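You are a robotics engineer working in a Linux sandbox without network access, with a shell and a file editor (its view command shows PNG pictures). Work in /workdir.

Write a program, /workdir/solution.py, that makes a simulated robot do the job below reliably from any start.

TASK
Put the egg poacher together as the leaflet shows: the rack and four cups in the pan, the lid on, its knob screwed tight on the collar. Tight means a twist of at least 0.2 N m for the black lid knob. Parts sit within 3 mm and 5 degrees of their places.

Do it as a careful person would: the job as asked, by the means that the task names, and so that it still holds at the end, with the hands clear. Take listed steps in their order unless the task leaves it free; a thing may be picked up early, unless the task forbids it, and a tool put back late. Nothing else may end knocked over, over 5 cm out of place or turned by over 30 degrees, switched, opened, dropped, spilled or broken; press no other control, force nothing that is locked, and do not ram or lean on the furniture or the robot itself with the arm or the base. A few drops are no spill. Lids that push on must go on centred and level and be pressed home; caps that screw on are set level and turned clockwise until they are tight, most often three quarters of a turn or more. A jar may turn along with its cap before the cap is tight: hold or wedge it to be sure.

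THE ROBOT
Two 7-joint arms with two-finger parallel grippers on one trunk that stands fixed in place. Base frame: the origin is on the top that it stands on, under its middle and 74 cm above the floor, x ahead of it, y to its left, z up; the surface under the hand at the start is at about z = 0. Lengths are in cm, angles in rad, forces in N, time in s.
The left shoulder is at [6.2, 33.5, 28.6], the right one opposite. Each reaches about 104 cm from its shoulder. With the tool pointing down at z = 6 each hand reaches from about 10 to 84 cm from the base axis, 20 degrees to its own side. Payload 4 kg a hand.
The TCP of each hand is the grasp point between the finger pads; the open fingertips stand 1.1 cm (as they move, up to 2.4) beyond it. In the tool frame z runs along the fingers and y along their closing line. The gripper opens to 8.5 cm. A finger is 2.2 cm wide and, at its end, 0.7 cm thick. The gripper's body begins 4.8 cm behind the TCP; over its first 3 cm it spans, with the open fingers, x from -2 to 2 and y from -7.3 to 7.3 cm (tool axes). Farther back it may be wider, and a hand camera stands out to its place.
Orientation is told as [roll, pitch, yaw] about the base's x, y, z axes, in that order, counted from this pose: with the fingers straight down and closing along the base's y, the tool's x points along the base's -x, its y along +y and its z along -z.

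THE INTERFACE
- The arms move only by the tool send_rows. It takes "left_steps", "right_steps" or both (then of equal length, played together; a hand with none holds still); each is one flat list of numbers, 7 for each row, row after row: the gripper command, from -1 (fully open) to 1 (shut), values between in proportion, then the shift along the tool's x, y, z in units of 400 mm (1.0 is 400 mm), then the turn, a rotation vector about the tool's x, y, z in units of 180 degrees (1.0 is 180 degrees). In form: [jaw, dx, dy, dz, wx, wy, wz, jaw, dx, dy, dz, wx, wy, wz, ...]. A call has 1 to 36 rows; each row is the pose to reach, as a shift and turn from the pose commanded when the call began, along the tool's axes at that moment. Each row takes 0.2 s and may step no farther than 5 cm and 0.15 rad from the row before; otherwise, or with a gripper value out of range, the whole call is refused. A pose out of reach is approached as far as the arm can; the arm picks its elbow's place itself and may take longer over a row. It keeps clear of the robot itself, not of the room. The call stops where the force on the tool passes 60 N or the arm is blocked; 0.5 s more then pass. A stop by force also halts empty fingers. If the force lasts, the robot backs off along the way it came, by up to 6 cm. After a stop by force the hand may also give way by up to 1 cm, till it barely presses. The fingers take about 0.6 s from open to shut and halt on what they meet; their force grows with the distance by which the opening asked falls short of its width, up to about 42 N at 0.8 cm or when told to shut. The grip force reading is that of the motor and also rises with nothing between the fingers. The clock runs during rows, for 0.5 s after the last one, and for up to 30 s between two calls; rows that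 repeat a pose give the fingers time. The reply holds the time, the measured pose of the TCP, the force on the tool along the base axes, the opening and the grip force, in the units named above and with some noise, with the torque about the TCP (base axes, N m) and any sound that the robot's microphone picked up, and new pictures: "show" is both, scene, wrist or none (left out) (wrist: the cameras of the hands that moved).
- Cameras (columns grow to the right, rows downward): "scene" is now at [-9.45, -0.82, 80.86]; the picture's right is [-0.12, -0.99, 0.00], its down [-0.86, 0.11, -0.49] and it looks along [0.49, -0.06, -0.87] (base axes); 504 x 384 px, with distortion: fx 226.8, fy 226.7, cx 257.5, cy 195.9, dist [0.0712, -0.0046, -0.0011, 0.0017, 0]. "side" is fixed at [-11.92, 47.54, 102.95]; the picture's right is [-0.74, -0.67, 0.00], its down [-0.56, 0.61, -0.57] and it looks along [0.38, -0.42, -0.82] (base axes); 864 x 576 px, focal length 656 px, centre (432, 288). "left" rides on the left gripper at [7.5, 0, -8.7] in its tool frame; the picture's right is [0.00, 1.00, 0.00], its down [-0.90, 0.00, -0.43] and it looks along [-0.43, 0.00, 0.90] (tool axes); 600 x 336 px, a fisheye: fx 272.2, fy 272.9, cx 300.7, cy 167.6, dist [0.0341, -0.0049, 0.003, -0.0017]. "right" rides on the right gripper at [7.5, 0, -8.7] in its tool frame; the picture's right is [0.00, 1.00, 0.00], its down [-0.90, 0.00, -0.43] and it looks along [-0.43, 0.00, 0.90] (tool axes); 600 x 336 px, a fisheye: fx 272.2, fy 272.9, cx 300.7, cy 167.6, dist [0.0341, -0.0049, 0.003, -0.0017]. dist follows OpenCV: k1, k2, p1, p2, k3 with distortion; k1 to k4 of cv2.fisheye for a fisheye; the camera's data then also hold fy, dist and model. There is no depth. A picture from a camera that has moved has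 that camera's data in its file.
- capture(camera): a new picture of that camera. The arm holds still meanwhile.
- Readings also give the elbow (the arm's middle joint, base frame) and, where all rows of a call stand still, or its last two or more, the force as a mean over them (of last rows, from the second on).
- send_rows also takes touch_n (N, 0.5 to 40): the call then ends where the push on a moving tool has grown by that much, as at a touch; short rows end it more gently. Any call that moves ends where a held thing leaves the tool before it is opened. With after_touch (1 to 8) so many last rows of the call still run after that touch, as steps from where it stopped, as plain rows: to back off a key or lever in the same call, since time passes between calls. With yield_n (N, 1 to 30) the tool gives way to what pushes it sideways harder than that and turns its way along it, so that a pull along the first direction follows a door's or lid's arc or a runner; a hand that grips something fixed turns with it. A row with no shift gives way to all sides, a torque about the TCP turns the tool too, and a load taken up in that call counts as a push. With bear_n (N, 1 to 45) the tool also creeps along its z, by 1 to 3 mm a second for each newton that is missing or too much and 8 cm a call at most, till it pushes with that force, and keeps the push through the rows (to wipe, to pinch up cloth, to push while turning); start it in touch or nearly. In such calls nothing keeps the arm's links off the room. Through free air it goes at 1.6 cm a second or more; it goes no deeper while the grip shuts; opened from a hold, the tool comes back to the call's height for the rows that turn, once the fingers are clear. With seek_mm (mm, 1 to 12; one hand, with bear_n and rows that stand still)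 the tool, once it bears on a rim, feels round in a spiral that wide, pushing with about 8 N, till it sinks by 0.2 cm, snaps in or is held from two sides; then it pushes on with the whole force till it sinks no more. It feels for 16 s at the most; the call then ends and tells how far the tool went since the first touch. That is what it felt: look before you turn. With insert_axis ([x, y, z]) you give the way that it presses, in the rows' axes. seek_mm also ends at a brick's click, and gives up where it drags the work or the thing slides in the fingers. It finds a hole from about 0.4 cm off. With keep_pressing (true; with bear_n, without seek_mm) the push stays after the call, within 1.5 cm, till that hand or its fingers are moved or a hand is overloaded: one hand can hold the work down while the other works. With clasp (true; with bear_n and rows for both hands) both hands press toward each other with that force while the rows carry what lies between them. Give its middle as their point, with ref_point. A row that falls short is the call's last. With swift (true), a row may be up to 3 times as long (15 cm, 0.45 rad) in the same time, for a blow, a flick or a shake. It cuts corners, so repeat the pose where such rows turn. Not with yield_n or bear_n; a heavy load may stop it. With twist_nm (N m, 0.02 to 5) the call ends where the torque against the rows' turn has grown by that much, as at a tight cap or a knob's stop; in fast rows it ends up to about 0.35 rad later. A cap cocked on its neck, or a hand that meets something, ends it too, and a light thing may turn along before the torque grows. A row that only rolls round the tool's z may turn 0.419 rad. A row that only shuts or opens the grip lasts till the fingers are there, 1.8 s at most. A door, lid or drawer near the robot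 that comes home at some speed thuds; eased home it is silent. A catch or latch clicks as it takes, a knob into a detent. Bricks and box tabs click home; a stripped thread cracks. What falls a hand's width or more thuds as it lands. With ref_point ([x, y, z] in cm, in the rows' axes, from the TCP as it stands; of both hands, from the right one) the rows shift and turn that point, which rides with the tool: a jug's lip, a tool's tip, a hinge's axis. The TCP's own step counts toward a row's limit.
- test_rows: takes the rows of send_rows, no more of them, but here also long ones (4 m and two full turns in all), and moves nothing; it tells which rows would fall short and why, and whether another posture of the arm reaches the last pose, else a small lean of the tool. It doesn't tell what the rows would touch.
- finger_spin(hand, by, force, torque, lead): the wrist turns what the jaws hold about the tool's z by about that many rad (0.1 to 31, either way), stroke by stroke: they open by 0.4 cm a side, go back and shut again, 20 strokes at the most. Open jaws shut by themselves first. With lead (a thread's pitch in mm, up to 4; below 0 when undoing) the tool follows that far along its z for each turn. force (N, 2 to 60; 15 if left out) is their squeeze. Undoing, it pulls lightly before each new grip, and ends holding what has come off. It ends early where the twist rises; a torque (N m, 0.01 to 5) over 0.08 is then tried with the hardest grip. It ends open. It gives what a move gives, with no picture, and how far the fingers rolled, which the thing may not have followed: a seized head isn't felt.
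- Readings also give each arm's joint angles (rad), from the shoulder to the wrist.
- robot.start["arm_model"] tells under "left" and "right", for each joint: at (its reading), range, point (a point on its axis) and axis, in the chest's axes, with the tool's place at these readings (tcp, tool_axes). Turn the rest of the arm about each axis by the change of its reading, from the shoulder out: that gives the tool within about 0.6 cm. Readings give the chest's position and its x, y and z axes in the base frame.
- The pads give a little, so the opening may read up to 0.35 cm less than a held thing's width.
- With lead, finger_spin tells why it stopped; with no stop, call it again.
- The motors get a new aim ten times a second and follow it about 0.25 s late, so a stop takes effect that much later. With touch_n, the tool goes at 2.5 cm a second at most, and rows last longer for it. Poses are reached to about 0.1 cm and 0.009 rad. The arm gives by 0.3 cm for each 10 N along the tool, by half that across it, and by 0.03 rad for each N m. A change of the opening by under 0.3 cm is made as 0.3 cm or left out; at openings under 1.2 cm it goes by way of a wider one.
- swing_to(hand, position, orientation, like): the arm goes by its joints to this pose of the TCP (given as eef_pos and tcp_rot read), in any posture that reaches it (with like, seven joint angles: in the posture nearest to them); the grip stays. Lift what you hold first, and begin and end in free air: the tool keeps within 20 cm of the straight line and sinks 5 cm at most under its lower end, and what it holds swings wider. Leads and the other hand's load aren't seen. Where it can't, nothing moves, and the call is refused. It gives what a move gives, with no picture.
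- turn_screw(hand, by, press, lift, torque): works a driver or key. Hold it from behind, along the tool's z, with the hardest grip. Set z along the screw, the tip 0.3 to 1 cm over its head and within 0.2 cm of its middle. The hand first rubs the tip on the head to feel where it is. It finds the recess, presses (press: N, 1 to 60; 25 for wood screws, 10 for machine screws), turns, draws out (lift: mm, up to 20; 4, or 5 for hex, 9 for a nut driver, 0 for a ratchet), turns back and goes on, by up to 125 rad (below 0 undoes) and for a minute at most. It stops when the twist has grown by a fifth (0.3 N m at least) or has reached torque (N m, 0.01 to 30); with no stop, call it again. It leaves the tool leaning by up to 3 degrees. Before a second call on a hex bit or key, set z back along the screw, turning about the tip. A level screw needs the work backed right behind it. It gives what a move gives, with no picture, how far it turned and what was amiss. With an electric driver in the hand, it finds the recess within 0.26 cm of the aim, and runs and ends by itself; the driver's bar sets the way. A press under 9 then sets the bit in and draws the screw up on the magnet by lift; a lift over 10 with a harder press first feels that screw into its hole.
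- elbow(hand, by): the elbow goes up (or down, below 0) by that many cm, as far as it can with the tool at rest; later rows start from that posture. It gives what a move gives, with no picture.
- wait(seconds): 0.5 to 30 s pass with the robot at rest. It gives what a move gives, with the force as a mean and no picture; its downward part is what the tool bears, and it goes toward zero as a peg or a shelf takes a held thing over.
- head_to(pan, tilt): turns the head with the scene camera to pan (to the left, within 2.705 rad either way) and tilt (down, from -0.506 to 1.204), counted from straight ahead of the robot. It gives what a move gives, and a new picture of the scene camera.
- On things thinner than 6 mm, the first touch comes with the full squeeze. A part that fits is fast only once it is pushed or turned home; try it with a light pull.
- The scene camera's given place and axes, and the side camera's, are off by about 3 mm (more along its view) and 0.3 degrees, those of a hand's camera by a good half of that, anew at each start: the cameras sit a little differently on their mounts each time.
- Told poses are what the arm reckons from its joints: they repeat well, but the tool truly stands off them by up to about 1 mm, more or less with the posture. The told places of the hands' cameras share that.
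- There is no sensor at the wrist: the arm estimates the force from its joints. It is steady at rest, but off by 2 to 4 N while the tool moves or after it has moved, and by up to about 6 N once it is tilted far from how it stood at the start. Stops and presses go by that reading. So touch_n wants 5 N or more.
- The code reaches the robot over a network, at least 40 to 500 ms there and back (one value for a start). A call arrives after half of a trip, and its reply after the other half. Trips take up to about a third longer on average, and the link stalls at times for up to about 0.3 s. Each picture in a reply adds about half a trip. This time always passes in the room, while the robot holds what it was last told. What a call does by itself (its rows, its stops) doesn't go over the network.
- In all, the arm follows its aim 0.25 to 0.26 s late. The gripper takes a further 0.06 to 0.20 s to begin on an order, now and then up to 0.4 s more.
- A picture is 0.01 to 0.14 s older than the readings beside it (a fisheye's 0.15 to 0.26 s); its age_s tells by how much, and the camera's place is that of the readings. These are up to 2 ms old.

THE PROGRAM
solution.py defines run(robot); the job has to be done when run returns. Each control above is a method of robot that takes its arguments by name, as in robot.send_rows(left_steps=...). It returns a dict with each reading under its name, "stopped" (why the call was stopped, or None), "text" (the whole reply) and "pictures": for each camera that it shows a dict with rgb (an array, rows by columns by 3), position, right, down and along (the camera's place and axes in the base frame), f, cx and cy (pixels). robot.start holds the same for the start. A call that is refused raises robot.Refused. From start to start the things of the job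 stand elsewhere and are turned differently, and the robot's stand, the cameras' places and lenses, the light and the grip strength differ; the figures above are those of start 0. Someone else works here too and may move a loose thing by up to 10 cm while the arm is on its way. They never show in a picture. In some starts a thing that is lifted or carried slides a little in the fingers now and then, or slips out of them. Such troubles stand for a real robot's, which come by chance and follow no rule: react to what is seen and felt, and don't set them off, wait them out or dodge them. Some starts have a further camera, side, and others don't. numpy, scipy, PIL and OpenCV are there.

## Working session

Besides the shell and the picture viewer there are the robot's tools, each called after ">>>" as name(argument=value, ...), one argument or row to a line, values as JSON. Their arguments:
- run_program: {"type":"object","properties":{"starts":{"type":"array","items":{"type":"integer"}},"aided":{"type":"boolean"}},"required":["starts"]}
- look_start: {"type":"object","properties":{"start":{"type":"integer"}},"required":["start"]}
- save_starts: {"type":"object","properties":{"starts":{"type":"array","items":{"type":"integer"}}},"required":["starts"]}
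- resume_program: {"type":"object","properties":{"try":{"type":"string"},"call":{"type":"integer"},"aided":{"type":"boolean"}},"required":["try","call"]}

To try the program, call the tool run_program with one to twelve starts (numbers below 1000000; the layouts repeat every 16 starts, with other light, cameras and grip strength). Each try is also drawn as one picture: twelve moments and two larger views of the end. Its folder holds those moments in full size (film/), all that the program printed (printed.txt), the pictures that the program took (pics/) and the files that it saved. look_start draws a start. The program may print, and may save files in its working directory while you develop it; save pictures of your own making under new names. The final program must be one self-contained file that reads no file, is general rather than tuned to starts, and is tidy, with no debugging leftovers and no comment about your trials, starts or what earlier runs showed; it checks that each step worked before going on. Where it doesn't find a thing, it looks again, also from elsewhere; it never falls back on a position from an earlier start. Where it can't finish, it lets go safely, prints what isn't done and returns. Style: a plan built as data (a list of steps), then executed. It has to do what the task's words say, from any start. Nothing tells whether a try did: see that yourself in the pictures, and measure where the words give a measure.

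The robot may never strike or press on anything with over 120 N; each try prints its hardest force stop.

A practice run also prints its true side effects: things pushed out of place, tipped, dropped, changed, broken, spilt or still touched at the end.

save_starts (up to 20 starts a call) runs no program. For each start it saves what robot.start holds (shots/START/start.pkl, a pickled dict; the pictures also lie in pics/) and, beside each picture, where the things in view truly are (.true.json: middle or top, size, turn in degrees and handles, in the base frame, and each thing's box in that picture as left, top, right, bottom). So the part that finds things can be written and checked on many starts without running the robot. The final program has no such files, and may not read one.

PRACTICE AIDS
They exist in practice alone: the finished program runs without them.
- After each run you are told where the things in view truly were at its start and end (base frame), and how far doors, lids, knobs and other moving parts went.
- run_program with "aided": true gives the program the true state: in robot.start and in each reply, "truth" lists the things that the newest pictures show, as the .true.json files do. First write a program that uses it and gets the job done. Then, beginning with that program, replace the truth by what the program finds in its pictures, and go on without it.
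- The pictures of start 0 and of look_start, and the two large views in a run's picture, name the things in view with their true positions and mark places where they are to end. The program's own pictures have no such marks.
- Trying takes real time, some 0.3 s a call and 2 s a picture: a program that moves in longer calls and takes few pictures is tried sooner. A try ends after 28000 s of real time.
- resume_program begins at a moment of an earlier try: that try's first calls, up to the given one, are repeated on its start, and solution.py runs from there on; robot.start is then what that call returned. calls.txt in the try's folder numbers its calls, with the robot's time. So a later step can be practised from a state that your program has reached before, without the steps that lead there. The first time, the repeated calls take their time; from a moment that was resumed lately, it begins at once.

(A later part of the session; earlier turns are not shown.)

```bash
cd /workdir && ls && wc -l src/*.py && cat build.sh && cat src/a_head.py src/b_arm.py src/c_room.py
```

```text
build.sh
dev
m0.png
m1.png
pics
runs
shots
solution.py
src
start0
  106 src/a_head.py
  118 src/b_arm.py
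  127 src/c_room.py
  217 src/d_view.py
  148 src/e_parts.py
  213 src/f_find.py
  119 src/g_hand.py
  122 src/h_crew.py
  298 src/i_job.py
   41 src/z_plan.py
 1509 total
#!/bin/sh
# usage: build.sh [extra files appended]
cd /workdir; cat src/[a-z]_*.py "$@" > solution.py; python3 -c "import ast;ast.parse(open('solution.py').read())"; wc -l solution.py
"""Puts the egg poacher together: rack, four cups, lid, collar and knob, in the leaflet's order.

Lengths are in cm, angles in rad, forces in N; places are in the robot's base frame.
"""
from contextlib import suppress
from dataclasses import dataclass, field, replace
from itertools import product

import cv2
import numpy as np
from scipy import ndimage
from scipy.spatial.distance import cdist
from scipy.spatial.transform import Rotation

UP = np.array([0.0, 0.0, 1.0])
TOOL_DOWN = np.diag([-1.0, 1.0, -1.0])
SIDES = ("left", "right")


class Setback(Exception):
    """Something did not go as meant; the step may look again and try anew."""


# ---------------------------------------------------------------- geometry

def unit(v):
    return v / np.maximum(np.linalg.norm(v, axis=-1, keepdims=True), 1e-9)


def dot(a, b):
    return (a * b).sum(-1)


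def wrap(angle, period=2 * np.pi):
    return (angle + period / 2) % period - period / 2


def around(count):
    return np.arange(count) * 2 * np.pi / count


def heading(angle):
    """The level unit vectors at these angles."""
    return np.stack([np.cos(angle), np.sin(angle), np.zeros_like(angle)], -1)


def turn(vector):
    return Rotation.from_rotvec(vector).as_matrix()


def spin(angle):
    return turn(np.multiply.outer(angle, UP))


def tool_axes(yaw, lean=0.0):
    """The tool pointing down, leaning about its closing line, then turned about the upright."""
    return spin(yaw) @ turn(np.multiply.outer(lean, [0.0, 1.0, 0.0])) @ TOOL_DOWN


def apart(a, b):
    """The level distance between places."""
    return np.linalg.norm(np.asarray(a)[..., :2] - np.asarray(b)[..., :2], axis=-1)


@dataclass(eq=False)
class Pose:
    """A place with axes, or a batch of them."""
    at: np.ndarray
    axes: np.ndarray = field(default_factory=lambda: np.eye(3))

    @staticmethod
    def stack(poses):
        return Pose(np.array([p.at for p in poses], float), np.array([p.axes for p in poses]))

    def __getitem__(self, index):
        return Pose(self.at[index], self.axes[index])

    def __matmul__(self, other):
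        return Pose(self.at + dot(self.axes, other.at[..., None, :]), self.axes @ other.axes)

    def inverse(self):
        axes = self.axes.swapaxes(-1, -2)
        return Pose(-dot(axes, self.at[..., None, :]), axes)

    def place(self, points):
        return np.asarray(points) @ self.axes.swapaxes(-1, -2) + self.at[..., None, :]

    def shifted(self, by):
        return Pose(self.at + by, self.axes)

    def level(self, height):
        return Pose(np.array([*self.at[:2], height]), spin(self.yaw))

    def turn_to(self, other):
        """The rotation vector, in base axes, that takes these axes to the other's."""
        return Rotation.from_matrix(other.axes @ self.axes.swapaxes(-1, -2)).as_rotvec()

    @property
    def yaw(self):
        return np.arctan2(self.axes[..., 1, 0], self.axes[..., 0, 0])

    @property
    def tilt(self):
        return np.arccos(np.clip(self.axes[..., 2, 2], -1, 1))


# ---------------------------------------------------------------- the robot's shape and reach

WIDEST = 8.5
PAD_HALF = 1.1
CAMERA = Pose(np.array([7.5, 0.0, -8.7]), turn([0.0, -0.445, 0.0]) @ spin(np.pi / 2))
PARKED = np.array([0.0, -0.35, 0.0, 1.05, 0.0, 1.8, 0.0])
SWIVELS = (0.0, -0.3, 0.3, -0.65, 0.65, -1.0, 1.0)

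# Bulk is told as balls: rows of x, y, z and radius.
MAST = np.array([[0, 0, 2.5, 5.7], [-9.5, 0, 84, 11]]
                + [[x, 0, 11, 3.7] for x in (-8, -4.5, -1, 2, 5)]
                + [[-0.25 * (z - 13), 0, z, 3.0] for z in range(16, 76, 4)])
PALM = np.array([[0, 0, -6.8, 2.8], [0, 0, -10, 4.1], [0, 0, -13.5, 4.1], [0, 0, -17, 4.1], [0, 0, -21, 4.1],
                 [0, 0, -25.5, 4.6], [0, -4.8, -7.3, 2.3], [0, 4.8, -7.3, 2.3], [-4.6, 0, -10.5, 3.0],
                 [5.0, -2.6, -15, 2.7], [5.0, 2.6, -15, 2.7], [7.8, 0, -9.8, 2.3]])
NOTHING = np.zeros((0, 4))


def tip_reach(opening):
    """How far the fingertips stand beyond the TCP."""
    return np.interp(opening, [1.5, 4.0, 5.5, 7.0, WIDEST], [2.44, 2.23, 2.01, 1.63, 1.09])


def hand_balls(opening):
    """The hand's bulk in its tool frame."""
    finger = [(-0.55, 0.35, 0.65, 0.7), (0.55, 0.35, 0.65, 0.7), (0, 0.5, 2.1, 1.25), (0, 0.9, 3.7, 1.5),
              (0, 1.2, 5.6, 2.0)]
    return np.vstack([PALM, [[x, side * (opening / 2 + out), tip_reach(opening) - back, radius]
                             for side in (-1, 1) for x, out, back, radius in finger]])


def moved(balls, pose):
    centres = pose.place(balls[:, :3])
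    return np.concatenate([centres, np.broadcast_to(balls[:, 3:], (*centres.shape[:-1], 1))], -1)


def angle_about(axis, a, b):
    return np.arctan2(dot(np.cross(a, b), axis), dot(a, b) - dot(a, axis) * dot(b, axis))


class Arm:
    """One arm's kinematics. Postures come in batches, one to a row."""

    def __init__(self, model, chest):
        self.zero = np.array(model["at"])
        self.limits = np.array(model["range"]) + [0.1, -0.1]
        self.points = chest.place(model["point"])
        self.axes = unit(np.array(model["axis"]) @ chest.axes.T)
        self.tool = chest @ Pose(np.array(model["tcp"]), Rotation.from_matrix(model["tool_axes"]).as_matrix().T)
        self.shoulder = np.array([*self.points[0, :2], self.points[1, 2]])
        self.base = np.array([[*self.shoulder[:2], z, 5.3] for z in (2, 7, 12, 17, 22)])
        self.lengths = np.linalg.norm(np.diff([*self.points[1::2], self.tool.at], axis=0), axis=1)

    def forward(self, q):
        """The tool's pose, and a point on each joint's axis and its direction."""
        link, points, axes = Pose(np.zeros((len(q), 3)), np.tile(np.eye(3), (len(q), 1, 1))), [], []
        for point, axis, angle in zip(self.points, self.axes, (q - self.zero).T):
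            points.append(link.axes @ point + link.at)
            axes.append(link.axes @ axis)
            turned = link.axes @ turn(np.outer(angle, axis))
            link = Pose(points[-1] - turned @ point, turned)
        return link @ self.tool, np.stack(points, 1), np.stack(axes, 1)

    def follow(self, q, goal, rounds=4):
        """The postures that reach the goal with the least joint motion, as rows do, and which of them do."""
        for _ in range(rounds):
            tool, points, axes = self.forward(q)
            miss = np.hstack([(goal.at - tool.at) / 30, tool.turn_to(goal)])
            rates = np.concatenate([np.cross(axes, tool.at[:, None] - points) / 30, axes], 2)
            q = q + (rates @ np.linalg.solve(rates.swapaxes(1, 2) @ rates + 1e-4 * np.eye(6), miss[..., None]))[..., 0]
        return q, np.linalg.norm(miss, axis=1) < 0.005

    def within(self, q):
        return ((q > self.limits[:, 0]) & (q < self.limits[:, 1])).all(1)

    def solve(self, goal, swivel):
        """Postures for the goals with the elbow swivelled so far from the top, and which of them are real."""
        upper, fore, hand = self.lengths
        reach = goal.at - hand * goal.axes[..., 2] - self.shoulder
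        line = unit(reach)
        side = unit(np.cross(UP, line))
        out = np.cross(line, side) * np.cos(swivel)[:, None] + side * np.sin(swivel)[:, None]
        bend = np.arccos(np.clip((dot(reach, reach) - upper ** 2 - fore ** 2) / (2 * upper * fore), -1, 0.99))
        rise = np.arctan2(fore * np.sin(bend), upper + fore * np.cos(bend))[:, None]
        elbow = line * np.cos(rise) + out * np.sin(rise)
        q = np.zeros((len(line), 7))
        q[:, 0] = np.arctan2(elbow[:, 1], elbow[:, 0]) * np.sign(self.axes[0, 2])
        q[:, 1], q[:, 3], q[:, 5] = np.arccos(elbow[:, 2]), bend, 1.0
        _, points, axes = self.forward(q)
        q[:, 2] = angle_about(axes[:, 2], points[:, 5] - points[:, 4], line)
        tool, points, axes = self.forward(q)
        q[:, 4] = angle_about(axes[:, 4], tool.axes[..., 2], goal.axes[..., 2])
        q[:, 5] = np.arccos(np.clip(dot(unit(points[:, 5] - points[:, 4]), goal.axes[..., 2]), -1, 1))
        tool, _, axes = self.forward(q)
        q[:, 6] = angle_about(axes[:, 6], tool.axes[..., 0], goal.axes[..., 0])
        q, real = self.follow(q, goal)
        flipped = wrap(q * [1, -1, 1, 1, 1, 1, 1] + [np.pi, 0, np.pi, 0, 0, 0, 0])
        q = np.where(np.abs(wrap(q[:, 2:3])) < 2.0, wrap(q), flipped)
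        return q, real & self.within(q)

    def balls(self, q, carried):
        """The bulk of upper arm, forearm and hand; `carried` is the hand's own, with its load."""
        tool, points, axes = self.forward(q)
        shoulder, elbow, wrist = points[:, 1], points[:, 3], points[:, 5]

        def hinge(i, half, radius):
            return [(points[:, i] + way * half * axes[:, i], radius) for way in (-1, 1)]

        def limb(a, b, *spots):
            return [(a + share * (b - a), radius) for share, radius in spots]

        upper = hinge(1, 2.8, 5.4) + limb(shoulder, elbow, (0.2, 6.3), (0.36, 5.4), (0.5, 5), (0.64, 5.4), (0.8, 6.3))
        fore = (hinge(3, 2.8, 5.4) + limb(elbow, wrist, (0.24, 5.8), (0.43, 4.8), (0.62, 4.2), (0.8, 4.8))
                + hinge(5, 2.0, 4.4))
        limbs = [np.stack([np.c_[at, np.full(len(q), radius)] for at, radius in part], 1) for part in (upper, fore)]
        return *limbs, moved(carried, tool)


# ---------------------------------------------------------------- keeping clear of things

ROBOT_GAP = 1.2
ROOM_GAP = 3.0
PART_GAP = 0.4
CLOSE = 3.0
SILL_DEPTH = 8.0
LEAFLET_WIDTH, LEAFLET_HEIGHT, LEAFLET_LEAN = 42.0, 26.5, 0.35


@dataclass
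class Room:
    """The mat, with a wall along its right and far edges, and the leaflet that stands on it."""
    right: float
    left: float
    near: float
    far: float
    leaflet: np.ndarray

    def on_mat(self, points, margin):
        x, y = points[..., 0], points[..., 1]
        return np.minimum.reduce([y - self.right, self.left - y, x - self.near, self.far - x]) > margin

    def from_leaflet(self, points):
        x, y, z = np.moveaxis(points - self.leaflet, -1, 0)
        gaps = [z * np.sin(LEAFLET_LEAN) - x * np.cos(LEAFLET_LEAN), np.abs(y) - LEAFLET_WIDTH / 2, z - LEAFLET_HEIGHT]
        return np.linalg.norm(np.maximum(gaps, 0), axis=0)

    def leaflet_balls(self):
        return np.array([[*(self.leaflet + [z * np.tan(LEAFLET_LEAN) + 2, y, z]), 3.5]
                         for y in np.linspace(-20, 20, 11) for z in np.linspace(0, LEAFLET_HEIGHT - 1, 8)])

    def from_furniture(self, points):
        x, y, _ = np.moveaxis(points, -1, 0)
        return np.minimum.reduce([self.from_leaflet(points), y - self.right, self.far - SILL_DEPTH - x])


@dataclass
class Space:
    """What one arm has to keep clear of. Posts are upright cylinders: rows of x, y, top and radius."""
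    arm: Arm
    carried: np.ndarray
    room: Room
    robot: np.ndarray
    posts: np.ndarray
    floor: float = -3.0

    def slack(self, q):
        """By how much each posture keeps more than the gaps asked; below zero it comes too near."""
        upper, fore, hand = self.arm.balls(q, self.carried)
        balls = np.concatenate([upper, fore, hand], 1)
        centres, radii = balls[..., :3], balls[..., 3]
        robot = cdist(centres.reshape(-1, 3), self.robot[:, :3]) - self.robot[:, 3]
        gaps = [robot.min(1).reshape(radii.shape) - radii - ROBOT_GAP,
                self.room.from_furniture(centres) - radii - ROOM_GAP,
                hand[..., 2] - hand[..., 3] - self.floor]
        own = np.concatenate([upper, np.broadcast_to(self.arm.base, (len(q), *self.arm.base.shape))], 1)
        own_gap = np.linalg.norm(hand[:, :, None, :3] - own[:, None, :, :3], axis=-1) - own[:, None, :, 3]
        gaps.append(own_gap.min(2) - hand[..., 3] - ROBOT_GAP)
        for x, y, top, radius in self.posts:
            beside, above = apart(hand, [x, y]) - radius, hand[..., 2] - top
            gaps.append(np.hypot(np.maximum(beside, 0), np.maximum(above, 0)) - hand[..., 3] - PART_GAP)
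        return np.minimum.reduce([gap.min(1) for gap in gaps])

    def postures(self, goals, rise):
        """Ways to be at one of the goals and go straight up from it: (goal's index, posture on top, cost)."""
        index = np.repeat(np.arange(len(goals.at)), len(SWIVELS))
        swivel = np.tile(SWIVELS, len(goals.at))
        q, good = self.arm.solve(goals[index], swivel)
        slack = np.full(len(q), CLOSE)
        for height in np.linspace(0, rise, int(np.ceil(rise / 4)) + 1):
            index, swivel, q, slack = index[good], swivel[good], q[good], slack[good]
            if not len(q):
                return index, q, slack
            q, good = self.arm.follow(q, goals[index].shifted(height * UP))
            slack = np.minimum(slack, self.slack(q))
            good &= self.arm.within(q) & (slack > 0)
        cramped = np.maximum(0.3 - np.minimum(q - self.arm.limits[:, 0], self.arm.limits[:, 1] - q), 0).sum(1)
        cost = 0.8 * np.abs(swivel) + 0.6 * (CLOSE - slack) + 3 * cramped
        return index[good], q[good], cost[good]

    def passable(self, starts, ends, step, least, sway):
        """Which of these joint-space lines stay clear, sink little and sway the load by no more than allowed."""
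        count = int(np.abs(ends - starts).max() / step) + 2
        share = np.linspace(0, 1, count)[:, None]
        q = (starts[:, None] * (1 - share) + ends[:, None] * share).reshape(-1, 7)
        tool = self.arm.forward(q)[0]
        at, upward = tool.at.reshape(-1, count, 3), tool.axes[:, 2].reshape(-1, count, 3)
        chord = at[:, :1] * (1 - share) + at[:, -1:] * share
        good = np.linalg.norm(at - chord, axis=-1).max(1) < 17
        good &= at[..., 2].min(1) > np.minimum(at[:, 0, 2], at[:, -1, 2]) - 4
        good &= dot(upward, upward[:, :1]).min(1) >= np.cos(sway)
        if good.any():
            good[good] = self.slack(q.reshape(-1, count, 7)[good].reshape(-1, 7)).reshape(-1, count).min(1) > least
        return good

    def route(self, start, goal, sway=np.pi):
        """Postures by which the joints can swing from start to goal, or None."""
        least = min(self.slack(np.array([start, goal])).min(), 0) - 0.05
        if self.passable(start[None], goal[None], 0.04, least, sway)[0]:
            return [goal]
        random = np.random.default_rng(0)
        for stops, spread in ((1, 0.2), (2, 0.2), (1, 0.5), (2, 0.5), (3, 0.4)):
            share = np.linspace(0, 1, stops + 2)[:, None]
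            paths = np.tile(start * (1 - share) + goal * share, (400, 1, 1))
            via = paths[:, 1:-1].reshape(-1, 7)
            if sway < np.pi:
                tool = self.arm.forward(via)[0]
                upright = self.arm.forward(start[None])[0].axes[0]
                axes = spin(wrap(tool.yaw - Pose(start[:3], upright).yaw)) @ upright
                shift = random.normal(0, 25 * spread, (len(via), 3))
                via = self.arm.follow(via, Pose(tool.at + shift, axes))[0]
            else:
                via = via + random.normal(0, spread, via.shape)
            paths[:, 1:-1] = via.reshape(-1, stops, 7)
            paths = paths[(self.arm.within(via) & (self.slack(via) > 0)).reshape(-1, stops).all(1)]
            paths = paths[np.argsort(np.linalg.norm(np.diff(paths, axis=1), axis=2).sum(1))][:60]
            for step in (0.2, 0.04):
                for leg in range(stops + 1):
                    if len(paths):
                        paths = paths[self.passable(paths[:, leg], paths[:, leg + 1], step, least, sway)][:30]
                paths = paths[:4]
            if len(paths):
                return list(paths[0, 1:])
        return None
```

```bash
cd /workdir && cat src/d_view.py src/e_parts.py
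```

```text
# ---------------------------------------------------------------- pictures

STEEL, DARK, ORANGE, EITHER = range(4)
PALE, BLACK, WARM = range(3)


def blocked(eye, points, balls):
    """Which points are hidden from the eye behind any of these balls."""
    rays, centres = points - eye, balls[:, :3] - eye
    length = np.linalg.norm(rays, axis=-1, keepdims=True)
    along = rays / length @ centres.T
    return ((along > 0) & (along < length) & (dot(centres, centres) - along ** 2 < balls[:, 3] ** 2)).any(-1)


class View:
    """One picture, told in channels that count from the mat's colour, and what may hide things in it."""

    def __init__(self, picture, balls, mount=None):
        self.camera = picture
        told = Pose(np.array(picture["position"]), np.array([picture[way] for way in ("right", "down", "along")]).T)
        self.eye = told @ mount if mount else told
        self.balls = balls[np.linalg.norm(balls[:, :3] - self.eye.at, axis=1) > balls[:, 3]]
        self.held = None
        rgb = cv2.GaussianBlur(np.asarray(picture["rgb"], np.float32), (0, 0), 0.7)
        red, green, blue = np.moveaxis(rgb / self.mat_colour(rgb), -1, 0)
        self.size = red.shape
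        grey, warmth = (red + green + blue) / 3, (red - blue) / (red + blue + 0.1)
        self.channels = np.dstack([4 * (red - blue), -1.5 * grey, red + green - 2 * blue])
        self.shades = np.dstack([warmth, grey])

    @staticmethod
    def mat_colour(rgb):
        colours = cv2.GaussianBlur(rgb, (0, 0), 2)[::4, ::4].reshape(-1, 3)
        colours = colours[colours[:, 2] > 0.5 * np.median(colours[:, 2]) + 10]
        blueness = colours[:, 2] / (colours[:, 0] + 10)
        return np.median(colours[blueness >= np.percentile(blueness, 92)], axis=0)

    def project(self, points):
        x, y, z = np.moveaxis((points - self.eye.at) @ self.eye.axes, -1, 0)
        camera = self.camera
        if camera.get("model") == "fisheye":
            radius = np.maximum(np.hypot(x, y), 1e-9)
            angle = np.arctan2(radius, z)
            scale = angle * np.polyval([*camera["dist"][::-1], 1], angle ** 2) / radius
            x, y = x * scale, y * scale
        else:
            x, y = x / np.maximum(z, 1e-2), y / np.maximum(z, 1e-2)
            k1, k2, p1, p2, k3 = camera.get("dist", np.zeros(5))
            r2 = np.minimum(x * x + y * y, 4.0)
            scale = 1 + r2 * (k1 + r2 * (k2 + r2 * k3))
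            x, y = x * scale + 2 * p1 * x * y + p2 * (r2 + 2 * x * x), y * scale + p1 * (r2 + 2 * y * y) + 2 * p2 * x * y
        return np.stack([camera["f"] * x + camera["cx"], camera.get("fy", camera["f"]) * y + camera["cy"]], -1) - 0.5

    def shows(self, points, through_load=False):
        """Which points lie in the picture with neither the robot nor its load in front."""
        pixels, rays = self.project(points), points - self.eye.at
        seen = ((pixels > 3) & (pixels < np.array(self.size[::-1]) - 4)).all(-1)
        seen &= unit(rays) @ self.eye.axes[:, 2] > np.cos(1.03)
        seen[seen] = ~blocked(self.eye.at, points[seen], self.balls)
        if self.held and not through_load:
            for height, inner, outer in self.held.kind.looks.screens:
                middle, axis = self.held.pose.place([height * UP])[0], self.held.pose.axes[:, 2]
                share = (middle - self.eye.at) @ axis / np.minimum(rays @ axis, -1e-6)
                off = np.linalg.norm(self.eye.at + share[..., None] * rays - middle, axis=-1)
                seen &= (share > 1) | (off < inner) | (off > outer)
        return seen

    def sample(self, image, pixels):
        return cv2.remap(image, pixels.astype(np.float32), None, cv2.INTER_CUBIC, borderMode=cv2.BORDER_REPLICATE)

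    def cast(self, points, height):
        """Where the lines of sight to these points cross a level plane."""
        rays = points - self.eye.at
        return self.eye.at + rays * (height - self.eye.at[2]) / rays[..., 2:]

    def chart(self, cells):
        """The tones of a level grid of points, each from 0 on the bare mat to 1, and which points are seen."""
        seen = self.shows(cells)
        warmth, grey = np.moveaxis(self.sample(self.shades, self.project(cells)), -1, 0)
        pale = np.clip((warmth - 0.015) / 0.11, 0, 1)
        bare = seen * (1.01 - pale) + 1e-6
        light = ndimage.gaussian_filter(grey * bare, 8) / ndimage.gaussian_filter(bare, 8) + 1e-3
        return np.clip([pale, (0.9 - grey / light) / 0.45, (warmth - 0.22) / 0.25], 0, 1), seen


# ---------------------------------------------------------------- fitting outlines to edges

FAINT = 0.05


@dataclass(frozen=True)
class Rim:
    """The outline of a turned shape, by the (radius, height) of its corners; of a hole, with `way` -1."""
    channel: int
    corners: tuple
    count: int
    centre: tuple = (0.0, 0.0, 0.0)
    way: float = 1.0

    def edge(self, eye):
        """Points of the outline as seen from the eye, the way along it and the way out of the channel's stuff."""
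        out, eye = heading(around(self.count)), eye - self.centre
        points = np.vstack([radius * out + height * UP for radius, height in self.corners])
        out, outmost = np.tile(out, (len(self.corners), 1)), np.ones(len(points), bool)
        for radius, height in self.corners:
            outmost &= apart(eye + (points - eye) * (eye[2] - height) / (eye - points)[:, 2:], [0, 0]) > radius - 1e-3
        return self.centre + points[outmost], np.cross(UP, out[outmost]), self.way * out[outmost]


@dataclass(frozen=True)
class Bar:
    """One side of a straight bar of this radius; `out` points roughly to that side."""
    channel: int
    ends: tuple
    out: tuple
    radius: float = 0.0
    count: int = 6

    def edge(self, eye):
        start, end = np.array(self.ends)
        points = np.linspace(start, end, self.count)
        along = np.tile(unit(end - start), (self.count, 1))
        out = unit(np.cross(along, points - eye))
        out *= np.sign(out @ self.out)[:, None]
        return points + self.radius * out, along, out


@dataclass
class Trace:
    """An outline laid over a picture: its visible points, and how steeply each channel falls across it."""
    points: np.ndarray
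    across: np.ndarray
    steps: np.ndarray
    fall: np.ndarray
    share: float

    @staticmethod
    def of(view, outline, pose, reach, through_load=False):
        eye = pose.inverse().place([view.eye.at])[0]
        edges = [piece.edge(eye) for piece in outline]
        points, along, out = (np.vstack(part) for part in zip(*edges))
        channels = np.repeat([piece.channel for piece in outline], [len(edge[0]) for edge in edges])
        points = pose.place(points)
        seen = view.shows(points, through_load)
        if seen.sum() < 8:
            return None
        points, along, out, channels = points[seen], along[seen], out[seen], channels[seen]
        pixels = view.project(points)
        along, out = (view.project(points + 0.02 * way @ pose.axes.T) - pixels for way in (along, out))
        across = unit(along[:, ::-1] * [1, -1])
        across *= np.where(dot(across, out) < 0, -1, 1)[:, None]
        steps = np.arange(-reach - 2, reach + 2.1, 0.5)
        lines = view.sample(view.channels, pixels[:, None] + steps[:, None] * across[:, None])
        falls = -2 * ndimage.gaussian_filter1d(lines, 1.4, axis=1, order=1, mode="nearest")
        falls = np.dstack([falls, np.hypot(falls[..., STEEL], falls[..., DARK]) / 1.5])
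        return Trace(points, across, steps[3:-3], falls[np.arange(len(points)), 3:-3, channels], seen.mean())

    def offsets(self, reach):
        """How far out, in pixels, the likeliest edge lies at each point, and whether there is one."""
        before, middle, after = self.fall[:, :-2], self.fall[:, 1:-1], self.fall[:, 2:]
        peaks = (middle > before) & (middle >= after) & (middle > FAINT)
        merit = peaks * np.sqrt(np.clip(middle, 0, 0.5)) * np.exp(-0.5 * (self.steps[1:-1] / reach) ** 2)
        best = np.arange(len(merit)), merit.argmax(1)
        between = (before[best] - after[best]) / np.minimum(before[best] - 2 * middle[best] + after[best], -1e-9)
        return self.steps[1:-1][best[1]] + 0.25 * np.clip(between, -1, 1), peaks[best]


@dataclass
class Fit:
    """A fitted pose, the share of its outline in sight, the share of that on edges, and its level uncertainty."""
    pose: Pose
    shown: float = 0.0
    support: float = 0.0
    doubt: float = np.inf


def fit(view, outline, guess, leeway, axes=np.eye(3), reaches=(8, 5, 3, 2, 2), through_load=False):
    """Moves an outline onto the picture's edges. `leeway` tells how far it may shift and turn along `axes`."""
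    leeway, change = np.array(leeway, float), np.zeros(6)

    def posed(change):
        return Pose(guess.at + axes @ (leeway * change)[:3], turn(axes @ (leeway * change)[3:]) @ guess.axes)

    for reach in reaches:
        pose = posed(change)
        trace = Trace.of(view, outline, pose, reach, through_load)
        if trace is None:
            return Fit(guess)
        offsets, found = trace.offsets(reach)
        own, pixels = pose.inverse().place(trace.points), view.project(trace.points)
        rates = np.stack([dot(view.project(posed(change + 0.01 * way).place(own)) - pixels, trace.across) / 0.01
                          for way in np.eye(6)], 1)
        step = np.zeros(6)
        for scale in (reach, reach / 2, reach / 3, reach / 4):
            weights = found / (1 + ((offsets - rates @ step) / scale) ** 2) ** 2
            normal = rates.T * weights @ rates + np.eye(6)
            step = np.linalg.solve(normal, rates.T @ (weights * offsets) - change)
        change = change + step
    spread = axes @ (np.linalg.inv(normal) * np.outer(leeway, leeway))[:3, :3] @ axes.T
    support = np.mean(found & (np.abs(offsets - rates @ step) < 1.5))
    return Fit(posed(change), trace.share, support, np.sqrt(np.linalg.eigvalsh(spread[:2, :2])[-1]))


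def camera_mount(view, opening):
    """How a hand's camera truly sits on its mount, judged by where it sees the open finger pads."""
    tip, half, pads = tip_reach(opening) - 0.02, 1.035, []
    for side in (-1, 1):
        inner, outer = side * (opening / 2 - 0.01), side * (opening / 2 + 0.71)
        pads += [Bar(DARK, ((-half, inner, tip - 0.5), (-half, inner, tip - 3.0)), (-1, -side, 0), count=12),
                 Bar(DARK, ((-0.7, inner, tip), (0.7, inner, tip)), (0, -side, 1), count=12),
                 Bar(DARK, ((1.1, inner + side * 0.15, tip - 0.28), (1.1, outer - side * 0.15, tip - 0.28)), UP),
                 Bar(DARK, ((half, outer, tip - 0.4), (half, outer, tip - 0.9)), (0, side, 0))]
    tool = view.eye @ CAMERA.inverse()
    found = fit(view, pads, tool, [0.2, 0.2, 0.2, 0, 0, 0], reaches=(10, 6, 4, 2, 2))
    return Pose((tool.at - found.pose.at) @ view.eye.axes) if found.support > 0.65 else None


# ---------------------------------------------------------------- the parts

@dataclass(frozen=True)
class Grip:
    """A way to pinch a part. Heights count from its foot; `offset` runs along its x axis, to a tab."""
    width: float
    opening: float
    release: float
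    tips: float
    contact: float
    leans: tuple
    offset: float = 0.0
    squeeze: float = 0.0

    def poses(self):
        """Every such grasp, as the tool's pose in the part's frame, and how far each leans."""
        yaws = (np.pi / 2, -np.pi / 2) if self.offset else around(24)
        yaw, lean = np.array(list(product(yaws, self.leans))).T
        axes = tool_axes(yaw, lean)
        slope, depth = np.maximum(np.abs(lean), 1e-3), self.contact - self.tips
        side_edge = depth * np.tan(slope)
        end_edge = np.minimum(depth / np.tan(slope), 2 * PAD_HALF / np.cos(slope) - side_edge)
        way = np.where(lean < 0, 1.0, -1.0)
        corner = [self.offset, 0, self.tips] - (way * (end_edge - side_edge) / 2)[:, None] * heading(yaw)
        return Pose(corner - (way * PAD_HALF)[:, None] * axes[..., 0] - tip_reach(self.width) * axes[..., 2], axes), lean


@dataclass(frozen=True)
class Looks:
    """How a part shows in pictures, told in its own frame.

    `bands` are rings at `height`: (inner radius, outer radius, tone, how much of that tone they hold).
    `marks` are where the picture changes on the way round; they tell its yaw, which repeats every `period`.
    `screens` are the flat rings by which it hides other things: (height, inner radius, outer radius).
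    """
    outline: tuple
    height: float
    bands: tuple
    screens: tuple = ()
    marks: tuple = ()
    period: float = 0.0

    @property
    def turns(self):
        """Whether the outline itself shows the yaw."""
        return 0 < self.period < 2 * np.pi


@dataclass(frozen=True)
class Kind:
    """A kind of part. Its bulk is told as upright cylinders: (x, top, radius), in its own frame."""
    name: str
    count: int
    looks: Looks
    bulk: tuple
    grip: Grip = None
    rough_grip: Grip = None
    onto: str = None
    seats: tuple = ()

    @property
    def radius(self):
        return self.bulk[0][2]

    @property
    def top(self):
        return max(top for _, top, _ in self.bulk)

    def balls(self):
        size = min(self.radius / 2, 1.4)
        ring = (self.radius - size + 0.2) * heading(around(int(2 + 2.2 * self.radius))) + size * UP
        return np.c_[ring, np.full(len(ring), size)]


def turned_seats(height, count):
    return tuple(Pose(height * UP, spin(yaw)) for yaw in around(count))


SLIGHT = (0.0, -0.15, 0.15, -0.3, 0.3)
STEEP = (*SLIGHT, -0.45, 0.45, -0.6, 0.6, -0.8, 0.8, -1.0, 1.0)
HOLES = np.pi / 4 + around(4)
HOLE_CIRCLE = 5.3
TAB_CIRCLE = 3.15

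RACK_GRIP = Grip(width=1.6, opening=3.8, release=3.0, tips=1.0, contact=2.0, leans=SLIGHT)
TAB_GRIP = Grip(width=0.45, opening=2.2, release=1.3, tips=3.66, contact=4.15, leans=(0.0, -0.15, 0.15),
                offset=TAB_CIRCLE)
FLANGE_GRIP = Grip(width=6.95, opening=WIDEST, release=WIDEST, tips=1.4, contact=2.7, leans=STEEP, squeeze=6.5)
LID_GRIP = Grip(width=0.55, opening=2.8, release=2.2, tips=4.7, contact=5.6, leans=SLIGHT)
COLLAR_GRIP = Grip(width=4.0, opening=5.6, release=5.2, tips=0.08, contact=0.4, leans=SLIGHT)
KNOB_GRIP = Grip(width=3.55, opening=5.2, release=4.8, tips=1.2, contact=2.05, leans=SLIGHT)

HANDLES = (*(Bar(DARK, ((end * 13.1, -1.5, 4.1), (end * 13.1, 1.5, 4.1)), (side, 0, 0), 0.43, 8)
             for end, side in product((-1, 1), repeat=2)),
           *(Bar(DARK, ((end * 11.2, leg * 2.78, 3.7), (end * 12.2, leg * 2.78, 3.7)), (0, side, 0), 0.43, 4)
             for end, leg, side in product((-1, 1), repeat=3)))
PAN = Looks((Rim(STEEL, ((10.26, 5.56),), 90), *HANDLES),
            5.5, ((0, 3.5, PALE, 1), (3.5, 7, PALE, 1), (8, 9.8, PALE, 1), (11, 12.5, PALE, 0.05)),
            marks=tuple(product((-12.4, -11.9, -11.4, 11.4, 11.9, 12.4), (-3.2, -2.35, 2.35, 3.2), (3.7,))), period=np.pi)
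RACK = Looks((Rim(STEEL, ((9.9, 0.2),), 90),
              *(Rim(EITHER, ((3.18, 0.2),), 24, HOLE_CIRCLE * heading(yaw)) for yaw in HOLES)),
             0.2, ((0, 2, PALE, 0.95), (3.5, 7, PALE, 0.3), (8.6, 9.6, PALE, 0.95), (10.5, 11.5, PALE, 0.05)),
             screens=((0.1, 0, 10.1),),
             marks=tuple(HOLE_CIRCLE * heading(yaw) + 3.18 * heading(yaw + side * angle) + 0.2 * UP
                         for yaw, side, angle in product(HOLES, (-1, 1), (1.2, 1.6, 2.0, 2.4))), period=np.pi / 2)
LID = Looks((Rim(STEEL, ((10.45, 0.78),), 120), Rim(STEEL, ((9.56, 0.93),), 120, way=-1)),
            0.9, ((3, 8.5, PALE, 0.2), (9.5, 10.4, PALE, 0.8), (11.2, 12.2, PALE, 0)),
            screens=((0.6, 9.0, 10.8),))
CUP = Looks((Rim(ORANGE, ((3.48, 2.88), (3.48, 2.68), (2.14, 0)), 60),),
            2.8, ((0, 2, WARM, 1), (2, 3.3, WARM, 1), (4.5, 5.5, WARM, 0.05)),
            screens=((2.8, 0, 3.7), (1.2, 0, 2.9), (0, 0, 2.4)),
            marks=tuple(product((2.95, 3.35), np.linspace(-0.95, 0.95, 5), np.linspace(2.88, 4.6, 4))), period=2 * np.pi)
COLLAR = Looks((Rim(EITHER, ((2.07, 0.58),), 48), Rim(DARK, ((0.29, 0.9),), 24)),
               0.6, ((0.5, 1.7, PALE, 0.95), (0.5, 1.7, BLACK, 0), (2.7, 3.7, PALE, 0.05)),
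               screens=((0.3, 0, 2.3),))
KNOB = Looks((Rim(DARK, ((1.68, 2.7), (1.7, 1.52), (1.12, 0)), 48),),
             2.3, ((0, 1.4, BLACK, 0.95), (2.8, 3.8, BLACK, 0.05), (2.8, 3.8, PALE, 0)),
             screens=((2.6, 0, 2.0), (1.3, 0, 2.0), (0, 0, 1.4)))

KINDS = {kind.name: kind for kind in (
    Kind("pan", 1, PAN, ((0, 5.6, 10.4), (-10.8, 5.4, 3.9), (10.8, 5.4, 3.9))),
    Kind("rack", 1, RACK, ((0, 0.2, 9.9), (0, 2.8, 0.8)), RACK_GRIP, replace(RACK_GRIP, leans=STEEP[:9]),
         "pan", turned_seats(4.4, 4)),
    Kind("lid", 1, LID, ((0, 3.0, 10.4), (0, 4.4, 8.0), (0, 6.5, 0.3)), LID_GRIP, replace(LID_GRIP, leans=STEEP[:9]),
         "pan", turned_seats(4.9, 24)),
    Kind("cup", 4, CUP, ((0, 2.9, 3.5), (TAB_CIRCLE, 4.6, 0.9)), TAB_GRIP, FLANGE_GRIP,
         "rack", tuple(Pose(HOLE_CIRCLE * heading(yaw) - 2.3 * UP, spin(yaw)) for yaw in HOLES)),
    Kind("collar", 1, COLLAR, ((0, 0.9, 2.05),), COLLAR_GRIP, replace(COLLAR_GRIP, leans=STEEP[:11]),
         "lid", turned_seats(4.4, 24)),
    Kind("knob", 1, KNOB, ((0, 2.8, 1.75),), KNOB_GRIP, replace(KNOB_GRIP, leans=STEEP),
         "lid", turned_seats(5.7, 24)),
)}


LOOSE, HELD, PLACED = "loose", "held", "placed"


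@dataclass(eq=False)
class Part:
    kind: Kind
    pose: Pose
    state: str = LOOSE

    def posts(self):
        return [[*(self.pose.at + x * heading(self.pose.yaw))[:2], self.pose.at[2] + top, radius]
                for x, top, radius in self.kind.bulk]
```

```bash
cd /workdir && cat src/f_find.py
```

```text
# ---------------------------------------------------------------- searching the mat

CELL = 0.5
HEADROOM = 4.0
LIKE = 0.3


def grid(low, high):
    x, y = np.meshgrid(np.arange(low[0], high[0], CELL), np.arange(low[1], high[1], CELL), indexing="ij")
    return np.dstack([x, y, 0 * x])


def best_stretch(merits, places):
    """The ends of the stretch over which the merits add up to the most."""
    total = np.cumsum(merits)
    end = (total - np.minimum.accumulate(total)).argmax()
    return places[total[:end + 1].argmin()], places[end]


def find_room(views):
    """Finds the edges of the blue mat, and the foot of the leaflet that hides its far middle."""
    cells = grid((-20, -100), (100, 100))
    charts = [view.chart(cells) for view in views]
    seen = np.any([seen for _, seen in charts], axis=0)
    blue = seen * (1 - 2 * np.min([np.where(seen, tones[PALE], 1) for tones, seen in charts], axis=0))
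    right, left = best_stretch((blue + 0.4 * seen)[40:180].sum(0), cells[0, :, 1])
    inside = (cells[0, :, 1] > right) & (cells[0, :, 1] < left)
    near, far = best_stretch((blue + 0.6 * seen)[:, inside].sum(1), cells[:, 0, 0])
    foot = np.zeros((12, int(LEAFLET_WIDTH / CELL) + 12))
    foot[:6, 6:-6], foot[6:, 6:-6], foot[6:, :6], foot[6:, -6:] = 1, -1, 1, 1
    room = Room(right, left, near, far, None)
    merit = cv2.filter2D(blue, -1, foot) * room.on_mat(cells, 12)
    room.leaflet = cells.reshape(-1, 3)[merit.argmax()]
    if min(left - right, far - near) < 60 or merit.max() < 0.25 * np.abs(foot).sum():
        raise Setback("the mat and its leaflet are not in sight")
    return room


def spot(views, kind, cells, room):
    """The places where the views look like such a part standing on these cells, the likest first."""
    looks = kind.looks
    points = cells + looks.height * UP
    tones, weight = 0, 0
    for view in views:
        chart, seen = view.chart(points)
        seen = seen & room.on_mat(view.cast(points, 0.0), 1.0)
        tones, weight = tones + chart * seen, weight + 1.0 * seen
    misfit = 0
    for inner, outer, tone, share in looks.bands:
        span = np.arange(-round(outer / CELL), round(outer / CELL) + 1) * CELL
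        radius = np.hypot(span[:, None], span)
        ring = 1.0 * ((radius >= inner) & (radius <= outer))
        held, total, shown = (cv2.filter2D(chart, -1, ring / ring.sum(), borderType=cv2.BORDER_CONSTANT)
                              for chart in (tones[tone], weight, np.minimum(weight, 1)))
        misfit = misfit + (held / np.maximum(total, 1e-3) - share) ** 2 + 0.2 * (1 - shown) ** 2 + (shown < 0.2)
    misfit = np.sqrt(misfit / len(looks.bands))
    best = (misfit < LIKE) & (misfit == ndimage.minimum_filter(misfit, int(2 * kind.radius / CELL)))
    best &= room.on_mat(cells, kind.radius - 2) & (room.from_leaflet(cells) > kind.radius - 2)
    order = np.argsort(misfit[best])
    return cells[best][order], misfit[best][order]


def facing(view, looks, at, yaw=0.0):
    """A level pose at this place, turned from `yaw` so that the part's marks fall where the picture shows them."""
    if not looks.marks:
        return Pose(at, spin(yaw))
    yaws = yaw + np.arange(-looks.period / 2, looks.period / 2, 0.04)
    poses = Pose(np.tile(at, (len(yaws), 1)), spin(yaws))
    marks = poses.place(looks.marks)
    marks = view.cast(marks, marks[..., 2].min())
    ends = [marks + way * unit(np.cross(UP, marks - at)) for way in (-0.14, 0.14)]
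    seen = view.shows(ends[0]) & view.shows(ends[1])
    before, after = (view.sample(view.channels, view.project(end)) for end in ends)
    change = np.minimum(np.linalg.norm(after - before, axis=-1), 0.3) * seen
    return poses[(change.sum(1) / (seen.sum(1) + 0.3 * seen.shape[1])).argmax()]


def fit_standing(view, looks, guess):
    """Fits a part that can only have slid and turned on what it stands on."""
    reach = np.clip(0.6 * view.camera["f"] / np.linalg.norm(guess.at - view.eye.at), 4, 10)
    return fit(view, looks.outline, guess, [0.4, 0.4, 0, 0, 0, 0.04 * looks.turns], reaches=(round(reach), 4, 3, 2, 2))


def fit_free(view, looks, guess, axes=np.eye(3), through_load=False):
    """Fits a part that may also have sunk or tilted, and believes that only where the picture clearly shows it."""
    yaw = 0.04 * looks.turns
    level, free = (fit(view, looks.outline, guess, leeway, axes, (14, 8, 4, 2, 2), through_load)
                   for leeway in ([0.3, 0.3, 0, 0, 0, yaw], [0.3, 0.3, 0.25, 0.05, 0.1, yaw]))
    return free if free.support > max(level.support + 0.1, 0.75) else level


class Layout:
    """What is known of the room and of the parts in it."""

    def __init__(self, room):
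        self.room = room
        self.parts = []

    def known(self, kind, *states):
        return [part for part in self.parts if part.kind is kind and (part.state in states or not states)]

    def lacking(self):
        return [kind for kind in KINDS.values() if len(self.known(kind)) < kind.count]

    def assembled(self):
        return [part for part in self.parts if part.state == PLACED]

    def base_for(self, kind):
        return self.known(KINDS[kind.onto], PLACED)[0]

    def landmark(self):
        """The part whose outline tells where the poacher stands."""
        return (self.known(KINDS["lid"], PLACED) or self.known(KINDS["pan"]))[0]

    def free_seats(self, kind):
        base, taken = self.base_for(kind), self.known(kind, PLACED)
        return Pose.stack([seat for seat in kind.seats
                           if all(apart((base.pose @ seat).at, part.pose.at) > 2 for part in taken)])

    def posts(self, without=()):
        return np.array([post for part in self.parts if part.state != HELD and part not in without
                         for post in part.posts()]).reshape(-1, 4)

    def gap(self, places, without=()):
        """How far these places are from the nearest part."""
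        posts = self.posts(without)
        return (apart(places[..., None, :], posts) - posts[:, 3]).min(-1, initial=np.inf)

    def clear_height(self, at):
        """The height at which a hand and its load may pass over this place."""
        posts = self.posts()
        return max([KINDS["lid"].top, *posts[apart(posts, at) < 20, 2]]) + HEADROOM

    def free_spots(self, part, shoulders):
        """Bare places on the mat where a part can be set down, those handy for both arms first."""
        spots = np.array([[x, y, 0.0] for x in range(18, 52, 3) for y in range(-60, 61, 3)])
        gap = np.minimum(self.gap(spots, [part]), self.room.from_furniture(spots) - 6)
        reach = np.array([apart(spots, shoulder) for shoulder in shoulders])
        cost = 0.1 * np.maximum(reach.max(0) - 58, 0) + 0.4 * np.maximum(33 - reach.min(0), 0)
        cost += 0.5 * np.maximum(part.kind.radius + 8 - gap, 0) + 0.3 * np.maximum(24 - apart(spots, [0, 0]), 0)
        good = (gap > part.kind.radius + 3) & self.room.on_mat(spots, part.kind.radius + 4)
        return spots[good][np.argsort(cost[good])]

    def cells(self):
        return grid((self.room.near, self.room.right), (self.room.far, self.room.left))

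    def discover(self, views):
        """Adds the parts that are lacking, as far as the views show them on the mat."""
        for kind in self.lacking():
            for at, misfit in zip(*spot(views, kind, self.cells(), self.room)):
                if kind in self.lacking() and self.gap(at) > kind.radius - 2:
                    best = max((fit_standing(view, kind.looks, facing(view, kind.looks, at)) for view in views),
                               key=lambda found: found.shown * found.support)
                    if best.shown * best.support > 0.25 + 2 * misfit:
                        self.parts.append(Part(kind, best.pose, LOOSE if kind.onto else PLACED))

    def discover_on_top(self, kind, view):
        """Adds a lacking part that lies about one of its seats; it still has to be seated properly."""
        for seat in (self.base_for(kind).pose @ self.free_seats(kind))[:kind.count]:
            found = fit_free(view, kind.looks, facing(view, kind.looks, seat.at, seat.yaw))
            if kind in self.lacking() and found.support > 0.7 and all(
                    apart(part.pose.at, seat.at) > 2 for part in self.known(kind)):
                self.parts.append(Part(kind, found.pose))

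    def blind_spot(self, views, robot, tried):
        """The middle of the largest patch of the mat that none of the views shows well, or None."""
        cells = self.cells()
        seen = np.any([ndimage.minimum_filter(view.shows(cells + UP), 13) for view in views], axis=0)
        taken = np.vstack([robot[robot[:, 2] < 3], *([*at, 5.0] for at in tried)])
        hidden = ~seen & (self.gap(cells) > 2) & (apart(cells[..., None, :], taken) > taken[:, 3] + 1.5).all(-1)
        hidden &= (self.room.from_furniture(cells) > 4) & (cells[..., 0] > 0)
        area = ndimage.gaussian_filter(1.0 * hidden, 8) * hidden
        return cells.reshape(-1, 3)[area.argmax()] if hidden.any() else None

    def guesses(self, part, view, afresh):
        if not afresh:
            yield part.pose
        root = self.assembled()[0] if part.state == PLACED else part
        places = spot([view], root.kind, grid(root.pose.at - 26, root.pose.at + 26) + root.pose.at[2] * UP, self.room)[0]
        places = places[(apart(places, root.pose.at) < 14) & (self.gap(places, self.moving_with(part)) > 0)]
        for at in sorted(places[:4], key=lambda at: apart(at, root.pose.at)):
            yield facing(view, root.kind.looks, at, root.pose.yaw) @ root.pose.inverse() @ part.pose
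        if afresh:
            yield facing(view, root.kind.looks, root.pose.at, root.pose.yaw) @ root.pose.inverse() @ part.pose

    def moving_with(self, part):
        return self.assembled() if part.state == PLACED else [part]

    def track(self, part, view, afresh=False):
        """Finds a part again in a close view and tells how far it lay from where it was thought to be."""
        for guess in self.guesses(part, view, afresh):
            found = fit_standing(view, part.kind.looks, guess)
            if found.support > 0.55 and found.doubt < 0.1:
                shift, change = apart(found.pose.at, part.pose.at), found.pose @ part.pose.inverse()
                for member in self.moving_with(part):
                    member.pose = change @ member.pose
                return shift
        if part.state == LOOSE:
            self.parts.remove(part)
        raise Setback(f"the {part.kind.name} is not where it was")

    def confirm(self, part, target, view):
        """Counts a part that has been let go as placed, if the picture shows it on its seat."""
        found = fit_free(view, part.kind.looks, target)
        if found.support < 0.5:
            self.parts.remove(part)
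            raise Setback(f"the {part.kind.name} is not to be seen on its seat")
        part.pose = found.pose
        if np.linalg.norm(part.pose.at - target.at) > 0.45 or np.linalg.norm(target.turn_to(part.pose)) > 0.07:
            raise Setback(f"the {part.kind.name} sits askew")
        part.pose, part.state = target, PLACED
```

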